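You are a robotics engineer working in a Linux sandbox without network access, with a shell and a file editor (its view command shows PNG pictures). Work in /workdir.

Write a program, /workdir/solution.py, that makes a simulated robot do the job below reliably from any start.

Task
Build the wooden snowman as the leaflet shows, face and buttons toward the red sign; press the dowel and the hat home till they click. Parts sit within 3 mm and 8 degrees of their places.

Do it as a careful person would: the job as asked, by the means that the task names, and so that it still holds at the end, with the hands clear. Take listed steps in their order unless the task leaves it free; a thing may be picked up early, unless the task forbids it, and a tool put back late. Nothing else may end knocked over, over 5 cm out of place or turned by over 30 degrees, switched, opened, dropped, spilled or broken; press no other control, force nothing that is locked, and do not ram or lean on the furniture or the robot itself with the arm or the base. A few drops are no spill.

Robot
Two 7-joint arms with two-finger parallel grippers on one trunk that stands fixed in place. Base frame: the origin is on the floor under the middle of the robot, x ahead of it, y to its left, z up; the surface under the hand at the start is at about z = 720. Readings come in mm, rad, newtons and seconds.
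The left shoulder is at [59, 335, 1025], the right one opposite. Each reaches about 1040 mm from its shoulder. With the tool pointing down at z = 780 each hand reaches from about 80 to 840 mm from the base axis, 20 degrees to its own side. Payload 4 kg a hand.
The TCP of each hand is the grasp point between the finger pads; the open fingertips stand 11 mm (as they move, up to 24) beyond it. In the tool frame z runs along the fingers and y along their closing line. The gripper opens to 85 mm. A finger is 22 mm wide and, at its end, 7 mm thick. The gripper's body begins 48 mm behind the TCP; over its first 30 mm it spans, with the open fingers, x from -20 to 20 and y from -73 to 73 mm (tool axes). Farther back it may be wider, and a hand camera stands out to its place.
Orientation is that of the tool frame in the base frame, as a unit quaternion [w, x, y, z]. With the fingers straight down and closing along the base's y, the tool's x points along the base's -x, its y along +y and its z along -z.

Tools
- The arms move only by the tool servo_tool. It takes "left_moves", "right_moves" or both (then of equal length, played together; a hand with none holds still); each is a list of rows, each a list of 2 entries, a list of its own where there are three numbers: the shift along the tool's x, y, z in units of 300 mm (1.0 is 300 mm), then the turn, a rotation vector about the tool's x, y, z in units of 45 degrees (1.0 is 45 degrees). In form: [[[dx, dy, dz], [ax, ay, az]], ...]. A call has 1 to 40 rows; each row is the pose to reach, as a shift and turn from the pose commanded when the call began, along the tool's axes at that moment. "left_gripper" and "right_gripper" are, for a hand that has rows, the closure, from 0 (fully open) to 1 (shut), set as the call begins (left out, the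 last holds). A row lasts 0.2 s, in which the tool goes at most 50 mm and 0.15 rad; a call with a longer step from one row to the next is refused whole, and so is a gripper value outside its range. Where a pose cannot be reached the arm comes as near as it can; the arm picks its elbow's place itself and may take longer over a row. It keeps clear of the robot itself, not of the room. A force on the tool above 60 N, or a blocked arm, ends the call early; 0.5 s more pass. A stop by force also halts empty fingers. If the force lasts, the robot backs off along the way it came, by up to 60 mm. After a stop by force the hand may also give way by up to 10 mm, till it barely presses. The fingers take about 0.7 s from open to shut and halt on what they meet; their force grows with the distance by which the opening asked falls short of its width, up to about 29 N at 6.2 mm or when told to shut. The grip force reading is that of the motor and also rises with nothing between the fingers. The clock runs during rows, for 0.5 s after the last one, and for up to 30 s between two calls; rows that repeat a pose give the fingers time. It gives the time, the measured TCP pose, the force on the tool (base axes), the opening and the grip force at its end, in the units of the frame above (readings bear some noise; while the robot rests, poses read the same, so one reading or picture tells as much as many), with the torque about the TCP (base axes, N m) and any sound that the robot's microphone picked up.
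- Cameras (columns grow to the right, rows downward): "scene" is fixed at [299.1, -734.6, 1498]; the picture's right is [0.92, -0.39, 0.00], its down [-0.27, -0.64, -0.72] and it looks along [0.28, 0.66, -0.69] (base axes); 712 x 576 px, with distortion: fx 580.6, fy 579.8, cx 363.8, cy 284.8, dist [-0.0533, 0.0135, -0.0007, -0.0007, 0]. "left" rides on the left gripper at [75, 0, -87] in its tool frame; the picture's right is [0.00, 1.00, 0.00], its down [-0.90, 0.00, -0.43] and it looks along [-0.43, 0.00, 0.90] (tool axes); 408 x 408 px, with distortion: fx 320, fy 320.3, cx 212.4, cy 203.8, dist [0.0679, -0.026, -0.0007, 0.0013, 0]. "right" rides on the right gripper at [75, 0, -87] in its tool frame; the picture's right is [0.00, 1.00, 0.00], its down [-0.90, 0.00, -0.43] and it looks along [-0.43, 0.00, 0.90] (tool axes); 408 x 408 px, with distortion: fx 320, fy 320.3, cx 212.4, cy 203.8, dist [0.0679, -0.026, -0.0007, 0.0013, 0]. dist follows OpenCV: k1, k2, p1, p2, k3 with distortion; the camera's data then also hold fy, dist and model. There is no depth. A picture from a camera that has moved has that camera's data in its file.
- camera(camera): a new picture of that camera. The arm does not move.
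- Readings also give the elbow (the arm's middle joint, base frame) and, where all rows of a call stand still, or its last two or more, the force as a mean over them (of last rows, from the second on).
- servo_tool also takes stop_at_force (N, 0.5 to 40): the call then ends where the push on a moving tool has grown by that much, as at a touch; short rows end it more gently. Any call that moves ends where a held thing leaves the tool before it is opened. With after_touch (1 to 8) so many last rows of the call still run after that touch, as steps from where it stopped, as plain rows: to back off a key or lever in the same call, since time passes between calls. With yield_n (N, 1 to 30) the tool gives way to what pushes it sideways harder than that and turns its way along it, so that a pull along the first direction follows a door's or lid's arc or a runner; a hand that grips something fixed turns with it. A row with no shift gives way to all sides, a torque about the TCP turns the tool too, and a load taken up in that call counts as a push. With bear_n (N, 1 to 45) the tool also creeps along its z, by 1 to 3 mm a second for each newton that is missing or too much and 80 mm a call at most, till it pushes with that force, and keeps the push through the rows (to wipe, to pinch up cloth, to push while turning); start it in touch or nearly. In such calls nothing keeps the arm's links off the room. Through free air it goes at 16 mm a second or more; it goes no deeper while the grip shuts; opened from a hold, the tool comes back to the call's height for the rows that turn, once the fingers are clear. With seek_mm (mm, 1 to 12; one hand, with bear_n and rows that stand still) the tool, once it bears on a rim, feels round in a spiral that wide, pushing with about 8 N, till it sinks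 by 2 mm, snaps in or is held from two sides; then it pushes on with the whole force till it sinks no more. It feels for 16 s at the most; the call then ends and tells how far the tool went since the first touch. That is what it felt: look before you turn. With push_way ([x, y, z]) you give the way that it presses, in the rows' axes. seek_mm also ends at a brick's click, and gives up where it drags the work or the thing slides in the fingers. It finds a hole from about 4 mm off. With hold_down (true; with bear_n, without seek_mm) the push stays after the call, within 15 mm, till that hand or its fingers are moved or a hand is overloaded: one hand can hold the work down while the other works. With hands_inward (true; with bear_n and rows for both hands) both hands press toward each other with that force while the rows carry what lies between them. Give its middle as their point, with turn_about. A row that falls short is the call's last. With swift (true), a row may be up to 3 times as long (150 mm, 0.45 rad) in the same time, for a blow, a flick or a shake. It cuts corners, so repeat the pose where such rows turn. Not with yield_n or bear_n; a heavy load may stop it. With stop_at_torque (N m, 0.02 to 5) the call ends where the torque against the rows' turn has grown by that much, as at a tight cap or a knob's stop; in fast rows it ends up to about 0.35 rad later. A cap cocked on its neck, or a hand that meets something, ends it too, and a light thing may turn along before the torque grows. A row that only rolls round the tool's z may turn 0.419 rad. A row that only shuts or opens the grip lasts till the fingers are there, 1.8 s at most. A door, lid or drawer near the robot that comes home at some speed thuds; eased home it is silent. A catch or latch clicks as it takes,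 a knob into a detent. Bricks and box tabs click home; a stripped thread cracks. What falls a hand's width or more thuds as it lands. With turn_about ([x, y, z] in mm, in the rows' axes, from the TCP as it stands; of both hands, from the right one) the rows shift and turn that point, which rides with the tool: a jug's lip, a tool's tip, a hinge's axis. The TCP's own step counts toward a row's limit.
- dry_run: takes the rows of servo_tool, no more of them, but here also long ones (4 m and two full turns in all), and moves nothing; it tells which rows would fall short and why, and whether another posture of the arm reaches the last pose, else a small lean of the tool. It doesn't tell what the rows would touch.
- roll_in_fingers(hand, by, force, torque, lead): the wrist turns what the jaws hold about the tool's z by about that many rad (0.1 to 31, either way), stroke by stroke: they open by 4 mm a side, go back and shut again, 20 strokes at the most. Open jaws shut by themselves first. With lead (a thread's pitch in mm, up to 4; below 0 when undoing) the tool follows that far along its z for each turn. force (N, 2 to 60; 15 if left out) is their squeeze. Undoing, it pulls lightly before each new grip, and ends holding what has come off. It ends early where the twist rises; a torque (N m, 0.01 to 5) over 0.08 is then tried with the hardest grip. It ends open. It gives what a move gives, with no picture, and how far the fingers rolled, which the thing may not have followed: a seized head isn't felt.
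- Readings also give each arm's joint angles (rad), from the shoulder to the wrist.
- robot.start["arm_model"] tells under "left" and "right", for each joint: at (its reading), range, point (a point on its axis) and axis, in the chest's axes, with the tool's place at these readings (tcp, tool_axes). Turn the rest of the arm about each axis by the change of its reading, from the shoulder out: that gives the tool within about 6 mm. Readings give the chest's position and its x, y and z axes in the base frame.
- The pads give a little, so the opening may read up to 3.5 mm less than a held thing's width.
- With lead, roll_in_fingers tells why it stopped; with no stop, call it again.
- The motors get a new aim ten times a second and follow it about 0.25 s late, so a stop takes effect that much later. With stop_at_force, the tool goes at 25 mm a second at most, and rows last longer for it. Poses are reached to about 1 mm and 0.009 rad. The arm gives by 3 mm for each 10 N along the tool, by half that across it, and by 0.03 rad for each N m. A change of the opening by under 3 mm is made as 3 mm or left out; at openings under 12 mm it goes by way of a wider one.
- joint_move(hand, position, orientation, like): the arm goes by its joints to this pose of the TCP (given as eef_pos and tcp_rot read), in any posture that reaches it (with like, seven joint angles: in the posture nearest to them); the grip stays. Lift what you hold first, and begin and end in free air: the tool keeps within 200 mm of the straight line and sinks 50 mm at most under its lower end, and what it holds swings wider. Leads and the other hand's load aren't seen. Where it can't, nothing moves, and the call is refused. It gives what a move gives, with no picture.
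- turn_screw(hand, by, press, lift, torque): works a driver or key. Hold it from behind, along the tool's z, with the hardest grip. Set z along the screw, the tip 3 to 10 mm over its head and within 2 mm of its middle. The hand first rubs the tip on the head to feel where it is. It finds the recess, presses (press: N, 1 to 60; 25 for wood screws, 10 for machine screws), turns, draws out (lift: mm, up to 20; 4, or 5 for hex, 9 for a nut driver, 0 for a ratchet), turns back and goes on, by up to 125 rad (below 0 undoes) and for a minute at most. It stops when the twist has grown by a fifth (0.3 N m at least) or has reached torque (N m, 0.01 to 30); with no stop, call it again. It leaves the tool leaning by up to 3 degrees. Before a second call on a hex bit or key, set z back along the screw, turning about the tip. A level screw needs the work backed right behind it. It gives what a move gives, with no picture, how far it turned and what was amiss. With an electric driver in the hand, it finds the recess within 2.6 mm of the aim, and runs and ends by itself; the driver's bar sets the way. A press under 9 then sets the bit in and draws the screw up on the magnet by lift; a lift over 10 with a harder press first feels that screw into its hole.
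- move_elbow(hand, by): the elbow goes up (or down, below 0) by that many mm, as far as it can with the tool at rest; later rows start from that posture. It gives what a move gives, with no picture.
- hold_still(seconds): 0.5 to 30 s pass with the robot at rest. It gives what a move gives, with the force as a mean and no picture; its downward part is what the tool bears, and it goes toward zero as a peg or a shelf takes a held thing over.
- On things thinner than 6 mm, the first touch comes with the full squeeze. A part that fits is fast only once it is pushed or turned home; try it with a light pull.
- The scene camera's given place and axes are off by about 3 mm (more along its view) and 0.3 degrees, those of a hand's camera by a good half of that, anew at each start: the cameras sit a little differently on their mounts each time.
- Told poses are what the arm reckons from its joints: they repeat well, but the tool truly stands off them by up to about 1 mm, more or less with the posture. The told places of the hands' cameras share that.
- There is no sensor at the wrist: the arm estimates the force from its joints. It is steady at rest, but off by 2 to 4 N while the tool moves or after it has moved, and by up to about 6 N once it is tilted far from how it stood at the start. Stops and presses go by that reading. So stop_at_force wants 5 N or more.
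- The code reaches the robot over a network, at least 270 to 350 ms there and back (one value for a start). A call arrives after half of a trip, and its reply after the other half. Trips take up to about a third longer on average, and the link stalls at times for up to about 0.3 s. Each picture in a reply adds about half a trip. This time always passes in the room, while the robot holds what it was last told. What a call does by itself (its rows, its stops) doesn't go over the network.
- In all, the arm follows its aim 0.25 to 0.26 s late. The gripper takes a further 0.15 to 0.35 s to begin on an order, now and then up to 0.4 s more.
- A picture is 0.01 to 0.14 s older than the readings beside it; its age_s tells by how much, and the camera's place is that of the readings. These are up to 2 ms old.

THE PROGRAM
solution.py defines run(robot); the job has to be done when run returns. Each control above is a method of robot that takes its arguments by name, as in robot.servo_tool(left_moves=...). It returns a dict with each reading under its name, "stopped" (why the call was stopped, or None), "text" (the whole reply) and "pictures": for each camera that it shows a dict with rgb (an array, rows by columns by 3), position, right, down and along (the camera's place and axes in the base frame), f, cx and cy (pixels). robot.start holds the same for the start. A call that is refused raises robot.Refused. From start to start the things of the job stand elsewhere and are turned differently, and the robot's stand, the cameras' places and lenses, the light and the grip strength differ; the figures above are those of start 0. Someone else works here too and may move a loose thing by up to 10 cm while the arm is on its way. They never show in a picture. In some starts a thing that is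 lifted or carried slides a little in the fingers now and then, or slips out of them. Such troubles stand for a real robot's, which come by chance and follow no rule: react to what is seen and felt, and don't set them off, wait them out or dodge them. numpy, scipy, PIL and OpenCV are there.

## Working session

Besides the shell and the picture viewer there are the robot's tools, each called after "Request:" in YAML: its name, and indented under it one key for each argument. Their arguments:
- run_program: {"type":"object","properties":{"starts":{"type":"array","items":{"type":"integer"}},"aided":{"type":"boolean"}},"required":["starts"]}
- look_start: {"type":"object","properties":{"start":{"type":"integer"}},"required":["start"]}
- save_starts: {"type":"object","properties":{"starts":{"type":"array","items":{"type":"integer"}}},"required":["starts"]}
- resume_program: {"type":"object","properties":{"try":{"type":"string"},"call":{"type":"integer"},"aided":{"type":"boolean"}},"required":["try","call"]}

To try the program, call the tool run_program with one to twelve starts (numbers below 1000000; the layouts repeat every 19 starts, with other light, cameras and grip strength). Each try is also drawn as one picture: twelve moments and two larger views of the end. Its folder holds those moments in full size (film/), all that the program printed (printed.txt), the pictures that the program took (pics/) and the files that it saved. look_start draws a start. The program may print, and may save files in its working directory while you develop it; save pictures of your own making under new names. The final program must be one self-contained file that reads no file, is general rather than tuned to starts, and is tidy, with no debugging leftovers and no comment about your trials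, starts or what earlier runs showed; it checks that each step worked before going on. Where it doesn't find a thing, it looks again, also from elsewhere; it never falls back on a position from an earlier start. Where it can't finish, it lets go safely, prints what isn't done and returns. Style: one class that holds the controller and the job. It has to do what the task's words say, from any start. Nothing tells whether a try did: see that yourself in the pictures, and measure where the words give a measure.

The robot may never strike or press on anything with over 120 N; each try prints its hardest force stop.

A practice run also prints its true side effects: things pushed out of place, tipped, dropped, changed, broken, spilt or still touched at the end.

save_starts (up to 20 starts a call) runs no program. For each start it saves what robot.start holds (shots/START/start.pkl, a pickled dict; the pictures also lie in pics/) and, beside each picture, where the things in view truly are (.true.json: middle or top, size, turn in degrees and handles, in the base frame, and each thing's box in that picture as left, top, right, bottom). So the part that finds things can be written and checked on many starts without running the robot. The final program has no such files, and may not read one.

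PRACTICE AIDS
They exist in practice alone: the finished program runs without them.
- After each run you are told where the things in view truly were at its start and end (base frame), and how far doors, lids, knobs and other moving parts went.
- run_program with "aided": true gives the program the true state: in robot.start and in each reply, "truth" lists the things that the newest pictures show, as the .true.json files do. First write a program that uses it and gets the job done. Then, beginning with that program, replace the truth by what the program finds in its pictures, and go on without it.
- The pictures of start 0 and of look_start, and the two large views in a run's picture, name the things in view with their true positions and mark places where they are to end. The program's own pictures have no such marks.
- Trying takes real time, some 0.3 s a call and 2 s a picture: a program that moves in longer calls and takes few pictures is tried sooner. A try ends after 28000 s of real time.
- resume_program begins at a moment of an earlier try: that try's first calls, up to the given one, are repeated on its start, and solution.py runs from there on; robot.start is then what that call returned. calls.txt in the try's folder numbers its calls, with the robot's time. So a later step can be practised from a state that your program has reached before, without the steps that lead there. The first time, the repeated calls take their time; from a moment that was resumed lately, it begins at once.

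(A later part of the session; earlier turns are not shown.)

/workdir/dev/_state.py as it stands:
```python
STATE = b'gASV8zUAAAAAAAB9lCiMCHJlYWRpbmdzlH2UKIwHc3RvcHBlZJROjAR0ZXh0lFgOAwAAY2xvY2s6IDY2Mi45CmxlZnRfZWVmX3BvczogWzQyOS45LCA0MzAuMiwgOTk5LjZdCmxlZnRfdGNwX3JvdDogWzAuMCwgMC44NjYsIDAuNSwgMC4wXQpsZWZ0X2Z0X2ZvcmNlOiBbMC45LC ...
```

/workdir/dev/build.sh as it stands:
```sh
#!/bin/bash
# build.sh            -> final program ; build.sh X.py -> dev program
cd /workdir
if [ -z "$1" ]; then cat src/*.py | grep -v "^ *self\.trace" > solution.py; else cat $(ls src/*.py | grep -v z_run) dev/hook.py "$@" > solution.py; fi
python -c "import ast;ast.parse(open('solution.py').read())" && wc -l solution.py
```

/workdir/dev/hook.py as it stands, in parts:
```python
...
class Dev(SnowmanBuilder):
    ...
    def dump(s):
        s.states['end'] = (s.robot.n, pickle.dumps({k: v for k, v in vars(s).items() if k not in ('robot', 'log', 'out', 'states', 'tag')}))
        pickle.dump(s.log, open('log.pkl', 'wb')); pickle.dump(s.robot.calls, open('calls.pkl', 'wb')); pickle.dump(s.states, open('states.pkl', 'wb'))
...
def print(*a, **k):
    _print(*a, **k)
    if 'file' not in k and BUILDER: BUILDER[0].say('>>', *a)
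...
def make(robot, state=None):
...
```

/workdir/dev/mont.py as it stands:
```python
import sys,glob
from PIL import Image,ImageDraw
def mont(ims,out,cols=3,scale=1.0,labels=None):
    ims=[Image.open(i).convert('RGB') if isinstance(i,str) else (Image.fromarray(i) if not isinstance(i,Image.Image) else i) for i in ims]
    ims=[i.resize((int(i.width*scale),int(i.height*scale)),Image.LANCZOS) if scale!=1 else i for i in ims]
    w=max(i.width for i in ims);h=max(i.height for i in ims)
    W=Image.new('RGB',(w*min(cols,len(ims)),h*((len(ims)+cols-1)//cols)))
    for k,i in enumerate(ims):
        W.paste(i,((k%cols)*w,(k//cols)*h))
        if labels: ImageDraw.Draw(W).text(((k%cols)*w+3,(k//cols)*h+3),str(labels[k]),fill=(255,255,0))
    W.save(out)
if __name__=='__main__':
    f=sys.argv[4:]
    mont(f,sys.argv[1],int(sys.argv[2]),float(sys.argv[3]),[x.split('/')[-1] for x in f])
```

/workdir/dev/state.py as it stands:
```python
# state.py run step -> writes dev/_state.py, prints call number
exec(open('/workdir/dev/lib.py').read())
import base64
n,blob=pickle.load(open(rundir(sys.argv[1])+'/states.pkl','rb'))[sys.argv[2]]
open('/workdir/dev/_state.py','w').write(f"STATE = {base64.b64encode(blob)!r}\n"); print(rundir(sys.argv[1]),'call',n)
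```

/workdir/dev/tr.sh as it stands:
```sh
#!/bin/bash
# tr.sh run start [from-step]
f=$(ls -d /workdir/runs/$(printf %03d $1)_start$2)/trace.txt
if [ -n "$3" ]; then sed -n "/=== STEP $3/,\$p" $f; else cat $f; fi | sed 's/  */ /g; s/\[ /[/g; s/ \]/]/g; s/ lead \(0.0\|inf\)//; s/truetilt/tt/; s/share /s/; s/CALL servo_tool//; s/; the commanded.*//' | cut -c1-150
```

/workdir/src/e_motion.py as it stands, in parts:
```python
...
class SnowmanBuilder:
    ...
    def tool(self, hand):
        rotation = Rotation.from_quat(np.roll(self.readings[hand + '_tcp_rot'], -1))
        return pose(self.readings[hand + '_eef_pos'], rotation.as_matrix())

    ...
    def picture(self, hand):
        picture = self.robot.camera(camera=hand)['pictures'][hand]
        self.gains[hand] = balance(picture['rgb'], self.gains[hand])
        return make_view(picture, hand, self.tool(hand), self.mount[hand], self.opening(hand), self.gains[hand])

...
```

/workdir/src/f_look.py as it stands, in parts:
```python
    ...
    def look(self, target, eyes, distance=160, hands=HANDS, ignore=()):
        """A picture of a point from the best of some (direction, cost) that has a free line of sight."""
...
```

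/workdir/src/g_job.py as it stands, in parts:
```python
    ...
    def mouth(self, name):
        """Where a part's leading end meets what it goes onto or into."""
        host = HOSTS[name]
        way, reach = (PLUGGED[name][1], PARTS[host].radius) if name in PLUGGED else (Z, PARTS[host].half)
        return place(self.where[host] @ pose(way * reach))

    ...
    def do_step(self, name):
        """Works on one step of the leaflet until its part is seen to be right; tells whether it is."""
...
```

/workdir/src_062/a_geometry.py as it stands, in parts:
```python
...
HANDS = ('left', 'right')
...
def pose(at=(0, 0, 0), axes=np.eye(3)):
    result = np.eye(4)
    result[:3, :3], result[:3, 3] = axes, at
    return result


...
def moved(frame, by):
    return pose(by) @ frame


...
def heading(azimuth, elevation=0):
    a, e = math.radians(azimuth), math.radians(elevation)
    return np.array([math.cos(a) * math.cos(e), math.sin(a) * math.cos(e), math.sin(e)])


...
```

```bash
cd /workdir && cat /tmp/moved.txt; dev/tr.sh 65 239 large | head -24; dev/tr.sh 65 239 nose | head -22; dev/tr.sh 64 232 nose | head -22
```

```text
304 304
[101 206s] === STEP large ball
[103 209s] inspect large ball l 1 [781.7 269.6 742.6] az 0.0 tilt 0.9 s0.99 lead 1.9 err [-0.3 -0.4 -0.4] yaw -34.0 tt 0
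[105 212s] inspect large ball l 2 [781.7 269.7 743.] az 0.1 tilt 0.3 s0.83 lead 3.4 err [-0.3 -0.3 0.] yaw -33.9 tt 0
[105 212s] PLAN large ball left cost 25 pick az -45 tilt 60 camaz -45 put az -15 tilt 60 camaz -15 [594. -66. 769.] yaw 30 grip [0. -0. 8.2]
[109 222s] take large ball l 1 [782. 270.2 743.] az 0.1 tilt 0.0 s0.99 err [-0. 0.2 -0.] yaw -33.9 tt 0
[116 235s] see_load large ball l 1 [533.6 -18.1 920.2] az 30.4 tilt 0.7 s0.99 err [-0.4 -0.1 0.2] yaw -34.6 tt 0
[116 235s] see_host stand l 1 [593.8 -66.5 736.] az -179.8 tilt 0.0 s0.00 err [-1.2 -1.5 0.] yaw 0.2 tt 0
[116 235s] see_host dowel l 1 [593.9 -65. 809.4] az -179.7 tilt 0.5 s1.00 err [-0.1 -0. -0.6] yaw -89.7 tt 1
[125 248s] pushed large ball short 0.2 clicks 1
[129 257s] pushed large ball short -141.9 clicks 1
[139 286s] inspect large ball r 1 [592.5 -67.6 769.2] az -0.2 tilt 0.3 s0.89 lead 9.3 err [-1.5 -1.6 0.2] yaw -65.2 tt 0
[141 289s] inspect large ball r 2 [593.8 -67.6 768.5] az 0.2 tilt 0.3 s0.91 lead 9.3 err [-0.2 -1.6 -0.5] yaw -64.8 tt 0
[141 289s] === DONE large ball
[141 289s] === STEP buttoned ball
[143 295s] inspect buttoned ball r 1 [447.1 -374.6 744.8] az 53.9 tilt 0.6 s0.99 lead 1.3 err [-0.9 -0.6 -0.2] yaw -0.1 tt 0
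[145 298s] inspect buttoned ball r 2 [447.5 -374.3 745.3] az 53.7 tilt 0.5 s0.99 lead 2.7 err [-0.5 -0.3 0.3] yaw -0.3 tt 0
[145 298s] PLAN buttoned ball left cost 17 pick az -96 tilt 30 camaz -96 put az 30 tilt 30 camaz 30 [593. -66. 811.] yaw -180 grip [0. -0. 10.]
[149 311s] take buttoned ball l 1 [447.9 -374.3 745.] az 53.8 tilt 0.0 s0.99 err [-0.1 -0.3 -0.] yaw -0.2 tt 0
[158 334s] see_load buttoned ball l 1 [556.6 -76.7 917.] az -179.6 tilt 1.0 s0.91 err [-0.4 0.3 -0.] yaw 0.4 tt 0
[158 334s] see_host stand l 1 [593.9 -65.7 736.] az -179.6 tilt 0.0 s1.00 err [-0.1 0.3 -0.] yaw 0.4 tt 0
[158 334s] see_host dowel l 1 [593. -67.6 810.] az 0.2 tilt 0.7 s1.00 err [-1. -1.6 0.] yaw 90.2 tt 0
[167 347s] pushed buttoned ball short -0.3 clicks 1
[170 353s] pushed buttoned ball short -95.9 clicks 1
[177 369s] inspect buttoned ball r 1 [593.5 -65.6 811.] az -179.6 tilt 0.1 s0.87 lead 0.3 err [-1.5 -0.6 -0.] yaw 0.4 tt 0
[374 763s] === STEP nose
[377 769s] inspect nose l 1 [536.2 204.7 742.7] az 53.1 tilt 89.9 s0.98 err [1.2 -0.3 0.7] yaw -0.1 tt 0
[379 772s] inspect nose l 2 [535.9 204.4 742.2] az 5.9 tilt 89.2 s0.97 err [0.9 -0.6 0.2] yaw -0.6 tt 0
[379 772s] PLAN nose right cost 68 pick az -1 tilt 45 camaz 179 put az -60 tilt 45 camaz 120 [500. -220. 731.] yaw 0 grip [12.1 0. 17.3]
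[383 783s] take nose r 1 [533.9 204.8 742.] az -0.1 tilt 90.0 s1.00 err [-1.1 -0.2 0.] yaw -0.1 tt 0
[390 797s] see_load nose r 1 [499.5 -220.2 756.3] az -55.1 tilt 89.9 s1.00 err [-0.5 -2.2 0.3] yaw 0.7 tt 0
[402 815s] inspect nose r 1 [500.2 -219.1 731.4] az -13.4 tilt 89.5 s0.96 err [0.2 -1.1 0.4] yaw -0.1 tt 0
[404 819s] inspect nose r 2 [500. -218.8 731.5] az -172.6 tilt 90.1 s0.98 err [0. -0.8 0.5] yaw -0.3 tt 0
[404 819s] PLAN nose right cost 31 pick az -60 tilt 0 camaz 120 put az 88 tilt 60 camaz 178 [567. -66. 854.] yaw -92 grip [-8.5 0. 19.5]
[407 824s] take nose r 1 [500.1 -219.3 731.5] az 119.7 tilt 90.0 s0.97 err [0.1 -1.3 0.5] yaw -0.3 tt 0
[415 843s] see_load nose r 1 [581.7 -113. 873.6] az -127.4 tilt 90.2 s0.95 err [0.7 -1. -0.4] yaw 0.0 tt 61
[415 843s] see_host stand r 1 [593.5 -67.9 736.] az 179.7 tilt 0.0 s1.00 err [-0.5 -1.9 -0.] yaw -0.3 tt 0
[415 843s] see_host head r 1 [593.5 -68.9 854.] az 176.6 tilt 0.5 s0.88 err [-0.5 -2.9 -0.] yaw -1.4 tt 0
[418 850s] see_load nose l 1 [542.8 -66. 854.6] az -136.9 tilt 90.4 s0.96 err [0.8 -2. -0.4] yaw -1.1 tt 61
[418 850s] watch head l 1 [594.5 -68.9 853.3] az 176.6 tilt 0.4 s0.67 err [0.5 -2.9 -0.7] yaw -1.4 tt 0
[432 873s] pushed crown short 1.8 clicks 2
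[439 882s] pushed nose short -7.6 clicks 2
[443 887s] pushed nose short -11.6 clicks 2
[453 903s] inspect nose r 1 [565.4 -67.9 853.3] az 174.8 tilt 91.2 s0.95 err [0.4 -1.9 -0.7] yaw -2.9 tt 60
[456 916s] inspect nose r 2 [565.8 -67.7 853.2] az -76.8 tilt 89.9 s0.95 err [0.8 -1.7 -0.8] yaw -0.3 tt 60
[461 933s] pushed nose short 65.6 clicks 2
[468 953s] inspect nose r 1 [567.5 -65.9 854.4] az -27.1 tilt 89.2 s1.00 err [-0.5 0.1 0.4] yaw 0.0 tt 60
[397 776s] === STEP nose
[399 779s] inspect nose l 1 [585.5 154.4 742.3] az 10.8 tilt 89.5 s1.00 err [0.5 -0.6 0.3] yaw -0.2 tt 0
[402 788s] inspect nose l 2 [585.3 154.2 741.6] az -7.3 tilt 89.6 s0.99 err [0.3 -0.8 -0.4] yaw -0.1 tt 0
[402 788s] PLAN nose right cost 71 pick az -0 tilt 45 camaz 180 put az -60 tilt 45 camaz 120 [540. -240. 731.] yaw 0 grip [12.1 0. 17.3]
[406 802s] take nose r 1 [585.2 155.2 742.] az 0.0 tilt 90.0 s1.00 err [0.2 0.2 0.] yaw 0.0 tt 0
[413 815s] see_load nose r 1 [539.6 -240.1 756.9] az 46.2 tilt 90.1 s1.00 err [-0.4 -0.1 -0.1] yaw 0.1 tt 0
[425 832s] inspect nose r 1 [540.1 -239.9 731.] az 12.4 tilt 89.9 s0.98 err [0.1 0.1 0.] yaw -0.2 tt 0
[427 836s] inspect nose r 2 [539.5 -239.5 732.] az 151.9 tilt 90.6 s0.96 err [-0.5 0.5 1.] yaw -0.1 tt 0
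[427 836s] PLAN nose right cost 34 pick az -60 tilt 0 camaz 120 put az 91 tilt 60 camaz -179 [617. -116. 854.] yaw -89 grip [-8.5 0. 19.5]
[430 840s] take nose r 1 [539.8 -239.8 731.5] az 120.1 tilt 90.0 s0.97 err [-0.2 0.2 0.5] yaw 0.1 tt 0
[438 859s] see_load nose r 1 [643.3 -151.8 874.2] az -124.6 tilt 90.2 s1.00 err [-0.7 0.2 0.2] yaw 0.8 tt 61
[438 859s] see_host stand r 1 [644.1 -114.1 736.] az -179.8 tilt 0.0 s1.00 err [0.1 0.9 -0.] yaw 0.2 tt 0
[438 859s] see_host head r 1 [644.8 -113.4 854.] az 179.5 tilt 0.4 s0.85 err [-0.2 0.6 0.] yaw -0.5 tt 0
[441 868s] see_load nose l 1 [593.4 -112.4 854.] az -45.9 tilt 89.5 s1.00 err [0.4 0.6 1.] yaw 0.6 tt 62
[441 868s] watch head l 1 [644. -113.4 854.7] az 179.5 tilt 0.4 s0.93 err [-1. 0.6 0.7] yaw -0.5 tt 0
[455 889s] pushed crown short 1.7 clicks 2
[462 898s] pushed nose short -6.7 clicks 2
[467 904s] pushed nose short -12.2 clicks 2
[480 934s] inspect nose r 1 [617.8 -114.2 853.8] az -30.8 tilt 89.6 s1.00 err [0.8 -0.2 -0.2] yaw 0.8 tt 60
[483 942s] inspect nose r 2 [617.4 -113.7 854.1] az 22.9 tilt 89.5 s0.98 err [0.4 0.3 0.1] yaw 0.1 tt 60
[487 957s] pushed nose short 65.7 clicks 2
[495 978s] inspect nose r 1 [618.1 -113.1 854.4] az -73.0 tilt 90.0 s1.00 err [0.1 0.9 0.4] yaw 1.7 tt 60
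```

```bash
cd /workdir && python dev/state.py 64:239 "large ball" && cat > dev/x13.py <<'E'
TRIES = 4
def run(robot):
    b = make(robot, STATE)
    b.readings.update(robot.start); b.aim = {h: b.tool(h) for h in HANDS}; b.leaflet = moved(b.leaflet, (-4, -52, 0))
    try:
        print(b.do_step('large ball'))
    finally:
        b.dump()
E
dev/build.sh dev/_state.py dev/x13.py
```

```text
/workdir/runs/064_start239 call 103
2124 solution.py
```

Request:
resume_program:
  try: "064_start239"
  call: 105
  aided: true

```text
start 239: the program ran to its end; ended at 341 s after 56 calls; force stops 0; side effects: none; picture: runs/066_start239/film.png
truly, at the start (base frame, mm): large ball middle [782.0, 270.0, 743.0], turned 124.0 degrees; buttoned ball middle [448.0, -374.0, 745.0], turned 144.0 degrees; felt scarf middle [472.0, 290.0, 730.0], turned 123.0 degrees; snowman head middle [368.0, 158.0, 736.0], turned -81.0 degrees; hat brim middle [655.0, -285.0, 737.0], turned -90.0 degrees; carrot nose middle [535.0, 205.0, 742.0], turned 180.0 degrees; twig arm middle [515.0, 297.0, 742.0], turned 90.0 degrees; twig arm middle [525.0, -397.0, 742.0], turned -90.0 degrees; long dowel middle [665.0, -185.0, 804.0], turned 180.0 degrees; hat crown middle [593.0, -370.0, 739.0], turned -24.0 degrees; log stand middle [595.0, -65.0, 743.0], turned -90.0 degrees; snowman project board middle [575.0, -65.0, 738.0], turned -90.0 degrees; snowman leaflet middle [850.0, -26.0, 853.0], turned -91.0 degrees
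truly, at the end (base frame, mm): large ball middle [595.0, -66.0, 769.0], turned -147.0 degrees; buttoned ball middle [448.0, -374.0, 745.0], turned 144.0 degrees; felt scarf middle [472.0, 290.0, 730.0], turned 123.0 degrees; snowman head middle [368.0, 158.0, 736.0], turned -81.0 degrees; hat brim middle [655.0, -285.0, 737.0], turned -90.0 degrees; twig arm middle [515.0, 297.0, 742.0], turned 90.0 degrees; twig arm middle [525.0, -397.0, 742.0], turned -90.0 degrees; long dowel middle [594.0, -65.0, 810.0], turned 0.0 degrees; hat crown middle [593.0, -370.0, 739.0], turned -24.0 degrees; log stand middle [595.0, -65.0, 743.0], turned -90.0 degrees; snowman project board middle [575.0, -65.0, 738.0], turned -90.0 degrees; snowman leaflet middle [850.0, -26.0, 853.0], turned -91.0 degrees
True
```

```bash
cd /workdir && dev/tr.sh 66 239 | head -30
```

```text
[0 209s] === STEP large ball
[2 211s] inspect large ball l 1 [788.2 271.1 749.] az -2.4 tilt 0.0 s-0.03 err [-55.8 38.1 6.] yaw -35.4 tt 0
[7 223s] inspect large ball r 1 [596. -71.1 769.5] az 0.3 tilt 0.2 s0.21 lead 9.1 err [-248. -304.1 26.5] yaw -32.7 tt 0
[17 248s] inspect large ball l 1 [844.2 233. 743.3] az 0.1 tilt 0.8 s0.98 lead 1.9 err [0.2 -0. 0.3] yaw -32.9 tt 0
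[19 255s] inspect large ball l 2 [844.1 233.2 743.4] az 0.2 tilt 0.9 s0.98 lead 3.5 err [0.1 0.2 0.4] yaw -32.8 tt 0
[19 255s] PLAN large ball left cost 28 pick az -60 tilt 60 camaz -60 put az 30 tilt 60 camaz 30 [594. -66. 769.] yaw 90 grip [-0. -0. 8.2]
[25 272s] take large ball l 1 [844.2 232.6 743.] az 0.2 tilt 0.0 s0.93 err [0.2 -0.4 -0.] yaw -32.8 tt 0
[32 287s] see_load large ball l 1 [558. -127.3 920.1] az 89.5 tilt 0.6 s0.99 err [-0. -0.3 0.1] yaw -33.5 tt 0
[32 287s] see_host stand l 1 [594.3 -66.1 736.] az 179.9 tilt 0.0 s0.00 err [-0.7 -1.1 0.] yaw -0.1 tt 0
[32 287s] see_host dowel l 1 [593.9 -65.4 809.3] az 179.7 tilt 0.8 s1.00 err [-0.1 0.6 -0.7] yaw -90.3 tt 1
[41 299s] pushed large ball short -0.4 clicks 1
[44 307s] pushed large ball short -141.7 clicks 1
[54 336s] inspect large ball r 1 [593.8 -65.7 768.9] az 0.0 tilt 0.0 s0.95 lead 9.3 err [-1.2 0.3 -0.1] yaw -123.0 tt 0
[56 341s] inspect large ball r 2 [594.5 -65.7 768.8] az -0.1 tilt 0.3 s0.96 lead 9.3 err [-0.5 0.3 -0.2] yaw -123.1 tt 0
[56 341s] === DONE large ball
[56 341s] >> True
```

```bash
cd /workdir && python dev/state.py 63:245 nose && cat > dev/x13.py <<'E'
def run(robot):
    b = make(robot, STATE)
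    b.readings.update(robot.start); b.aim = {h: b.tool(h) for h in HANDS}
    print(robot.start['text'][:900])
    try:
        b.picture('left')
        b.held['left'] = Record(name='nose', grip=pose((-8, 0, 21)), width=5, taken_at=b.tool('left'))
        b.look(b.mouth('nose'), [(heading(a, 25), abs(a + 90)) for a in range(-130, -50, 10)], 140, ['right'], ('head',))
    finally:
        b.dump()
E
dev/build.sh dev/_state.py dev/x13.py
```

```text
/workdir/runs/063_start245 call 356
2126 solution.py
```

Request:
resume_program:
  try: "062_start245"
  call: 762
  aided: true

```text
start 245: the program crashed; ended at 1579 s after 2 calls; force stops 0; side effects: none; picture: runs/067_start245/film.png
truly, at the start (base frame, mm): large ball middle [702.0, -72.0, 749.0], turned -114.0 degrees; buttoned ball middle [462.0, -367.0, 745.0], turned 74.0 degrees; felt scarf middle [697.0, 199.0, 730.0], turned 97.0 degrees; snowman head middle [543.0, 133.0, 742.0], turned 84.0 degrees; hat brim middle [655.0, -285.0, 737.0], turned -90.0 degrees; carrot nose middle [535.0, 205.0, 742.0], turned 180.0 degrees; twig arm middle [515.0, 297.0, 742.0], turned 90.0 degrees; twig arm middle [525.0, -397.0, 742.0], turned -90.0 degrees; long dowel middle [665.0, -185.0, 804.0], turned -180.0 degrees; hat crown middle [617.0, -349.0, 739.0], turned -146.0 degrees; log stand middle [595.0, -65.0, 743.0], turned -90.0 degrees; snowman project board middle [575.0, -65.0, 738.0], turned -90.0 degrees
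truly, at the end (base frame, mm): large ball middle [592.0, -65.0, 769.0], turned 131.0 degrees; buttoned ball middle [592.0, -64.0, 811.0], turned -86.0 degrees; felt scarf middle [595.0, -62.0, 834.0], turned -82.0 degrees; snowman head middle [744.0, 20.0, 738.0], turned 164.0 degrees; hat brim middle [666.0, -15.0, 728.0], turned -164.0 degrees; carrot nose middle [553.0, 26.0, 732.0], turned 23.0 degrees; twig arm middle [515.0, 297.0, 742.0], turned 90.0 degrees; twig arm middle [525.0, -397.0, 742.0], turned -90.0 degrees; long dowel middle [592.0, -65.0, 810.0], turned 65.0 degrees; hat crown middle [736.0, -167.0, 734.0], turned -159.0 degrees; log stand middle [593.0, -65.0, 743.0], turned -84.0 degrees; snowman project board middle [575.0, -65.0, 738.0], turned -90.0 degrees; snowman leaflet middle [858.0, -70.0, 853.0], turned -88.0 degrees
clock: 1574.5
left_eef_pos: [586.3, 26.7, 904.9]
left_tcp_rot: [-0.003, -0.002, 0.865, -0.501]
left_ft_force: [-1.4, -1.5, 1.8]
left_ft_torque: [0.64, -0.19, 0.05]
left_gripper_width: 0.0
left_finger_force: 35.1
left_joint angles: [-0.206, 0.937, -0.469, 1.543, -0.939, 0.887, -2.534]
left_elbow: [389.0, 405.0, 1276.0]
right_eef_pos: [429.9, -430.5, 1000.0]
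right_tcp_rot: [0.003, 0.705, 0.709, 0.001]
right_ft_force: [1.2, -0.9, -2.6]
right_ft_torque: [0.19, 0.27, -0.13]
right_gripper_width: 85.3
right_finger_force: 0.1
right_joint angles: [-1.094, 0.464, -1.192, 1.733, 0.457, 1.253, 1.368]
right_elbow: [136.1, -497.1, 1404.0]
left joints allow a turn about the tool's z of: [6.283, -0.524]
chest position: [-0.0, 0.1, 1024.7]
chest axes: [[1.0, 0.0, 0.0], [0.0, 1.0, 0.0], [0.0, 0.0, 1.0]]
Traceback (most recent call last):
  File "solution.py", line 2124, in run
    b.look(b.mouth('nose'), [(heading(a, 25), abs(a + 90)) for a in range(-130, -50, 10)], 140, ['right'], ('head',))
    ~~~~~~^^^^^^^^^^^^^^^^^^^^^^^^^^^^^^^^^^^^^^^^^^^^^^^^^^^^^^^^^^^^^^^^^^^^^^^^^^^^^^^^^^^^^^^^^^^^^^^^^^^^^^^^^^^
  File "solution.py", line 1163, in look
    return self.picture(self.nearest_to(target, choices, FULL_OPENING, hands=hands))
                        ~~~~~~~~~~~~~~~^^^^^^^^^^^^^^^^^^^^^^^^^^^^^^^^^^^^^^^^^^^^
  File "solution.py", line 1149, in nearest_to
    if not self.held[hand] and self.go_to_best(hand, choices, opening, margin):
                               ~~~~~~~~~~~~~~~^^^^^^^^^^^^^^^^^^^^^^^^^^^^^^^^
  File "solution.py", line 1144, in go_to_best
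    return any(self.go(hand, choices[i][0], opening, may_park) for i in order[:8])
  File "solution.py", line 1144, in <genexpr>
    return any(self.go(hand, choices[i][0], opening, may_park) for i in order[:8])
               ~~~~~~~^^^^^^^^^^^^^^^^^^^^^^^^^^^^^^^^^^^^^^^^
  File "solution.py", line 1102, in go
    if not by_joints and not self.servo(hand, path + [path[-1]], opening):
                             ~~~~~~~~~~^^^^^^^^^^^^^^^^^^^^^^^^^^^^^^^^^^
  File "solution.py", line 965, in servo
    self.note(reply)
    ~~~~~~~~~^^^^^^^
  File "solution.py", line 915, in note
    raise RuntimeError(f'the {load.name} slipped out of the fingers')
RuntimeError: the nose slipped out of the fingers
```

```bash
cd /workdir && for s in 234 236 243 244; do echo == $s; cat runs/062_start$s/printed.txt; done; ls runs/062_start234/pics/*.png | awk -F/ '{print $NF}' | sed -n '20,50p' | tr '\n' ' '; cd runs/062_start234/pics;  python /workdir/dev/mont.py /workdir/v/a.png 6 0.6 $(ls *.png | sed -n '22,39p')
```

```text
== 234
large ball: there is no free way to the snowman with the large ball
The snowman is built.
== 236
nose: the fingers missed the nose
The snowman is built.
== 243
crown: cannot see how the crown sits in the fingers
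The snowman is built.
== 244
scarf: the scarf has tipped in the fingers
The snowman is built.
087_left.png 089_left.png 092_left.png 121_left.png 124_left.png 126_left.png 128_left.png 131_left.png 133_left.png 135_left.png 138_left.png 141_right.png 143_right.png 146_left.png 148_left.png 151_left.png 156_left.png 181_left.png 192_left.png 194_right.png 196_right.png 201_left.png 208_left.png 227_left.png 229_left.png 232_left.png 234_right.png 237_right.png 242_right.png 250_right.png 268_left.png 
```

View /workdir/v/a.png

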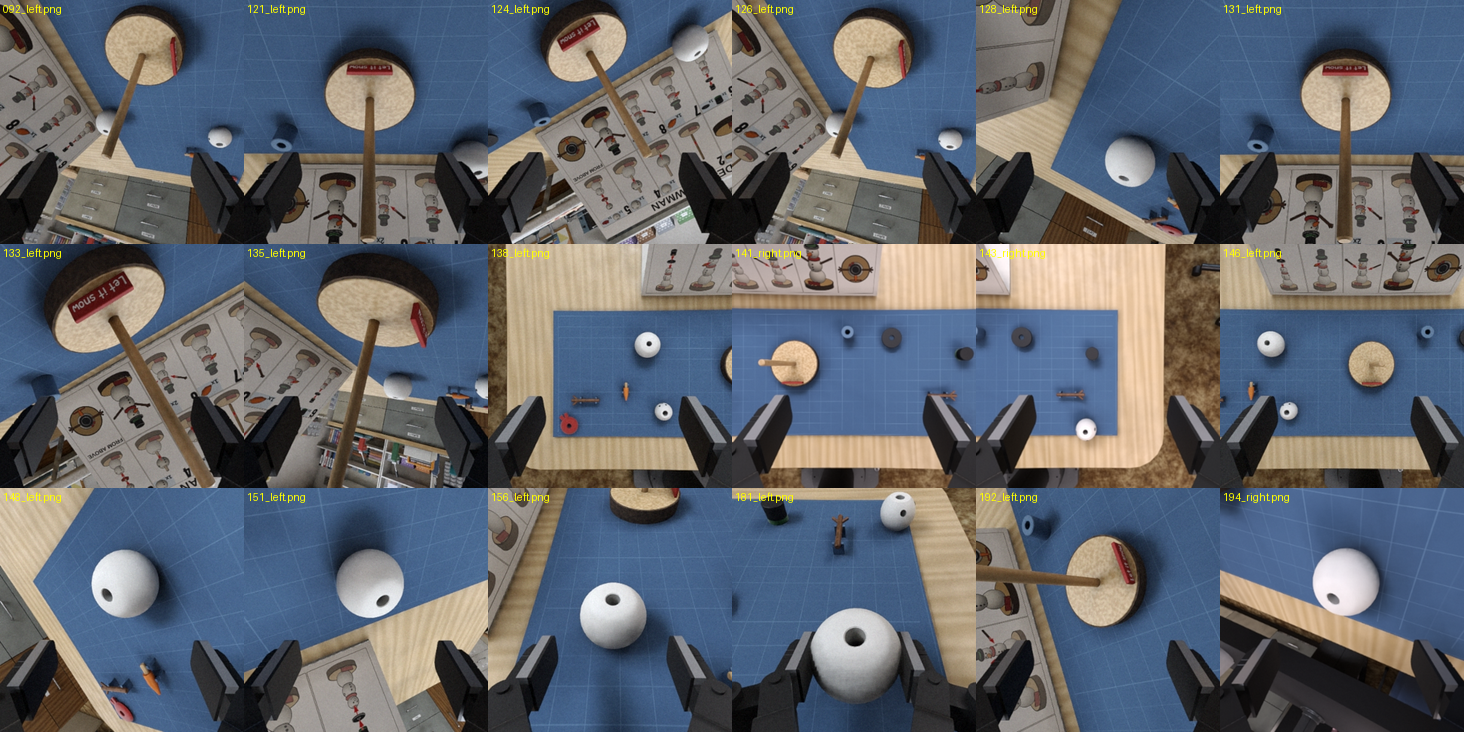

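```bash
cd /workdir && awk '$1>=140 && $1<=185' runs/062_start234/calls.txt | tr '\n' ';'; echo; cat runs/062_start234/pics/156_left.json | cut -c1-200; echo; grep -h "REFUSED\|short\b" runs/0{46,47,55,61,63,64,65}_*/{trace,printed}.txt | grep -v pushed | cut -c1-230 | sed 's/^\[[0-9]* [0-9]*s\]//' | sort | uniq -c | sort -rn | head -20
```

```text
140 283.7 s servo_tool;141 290.9 s servo_tool;142 291.3 s camera;143 292.7 s servo_tool;144 293.9 s servo_tool;145 295.1 s servo_tool;146 296.3 s servo_tool;147 297.6 s servo_tool;148 299.2 s servo_tool;149 301.0 s servo_tool;150 302.8 s servo_tool;151 307.0 s servo_tool;152 307.4 s camera;153 310.5 s servo_tool;154 310.9 s camera;155 314.1 s servo_tool;156 314.4 s camera;157 321.6 s servo_tool;158 323.0 s servo_tool;159 328.2 s servo_tool;160 328.5 s camera;161 330.5 s servo_tool;162 331.9 s servo_tool;163 333.1 s servo_tool;164 335.4 s servo_tool;165 337.1 s servo_tool;166 339.9 s servo_tool;167 340.2 s camera;168 342.9 s servo_tool;169 344.1 s servo_tool;170 345.3 s servo_tool;171 346.5 s servo_tool;172 347.7 s servo_tool;173 348.9 s servo_tool;174 350.2 s servo_tool;175 351.4 s servo_tool;176 352.6 s servo_tool;177 358.0 s servo_tool;178 359.2 s servo_tool;179 360.5 s servo_tool;180 362.1 s servo_tool;181 363.9 s servo_tool;182 365.7 s servo_tool;183 368.6 s servo_tool;184 368.9 s camera;185 372.6 s servo_tool;
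{"position": [639.8, 347.1, 886.3], "right": [-1.0, -0.0036, -0.0036], "down": [-0.001, 0.8233, -0.5676], "along": [0.0049, -0.5676, -0.8233], "f": 320.0, "cx": 212.4, "cy": 203.8, "fy": 320.3, "dist"

     34  >>    REFUSED joint_move it found no way there; nothing moved
     34    REFUSED joint_move it found no way there; nothing moved
     14     CALL servo_tool None ['left hand out of reach, approached as far as the arm can: row 2 (row 2: the arm would meet the other arm; short by 42.0 mm and 0.0 rad)']
      8     CALL servo_tool None ["left hand out of reach, approached as far as the arm can: row 2 (row 2: the arm would meet the robot's body; short by 30.0 mm and 0.0 rad)"]
      1     CALL servo_tool None ['right hand out of reach, approached as far as the arm can: row 12 (row 12: the arm would meet the other arm; short by 1.0 mm and 0.14 rad)']
      1     CALL servo_tool None ['left hand out of reach, approached as far as the arm can: row 5 (row 5: the arm would meet the other arm; short by 41.0 mm and 0.0 rad)']
      1     CALL servo_tool None ['left hand out of reach, approached as far as the arm can: row 2 (row 2: the arm would meet the other arm; short by 39.0 mm and 0.0 rad)']
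```

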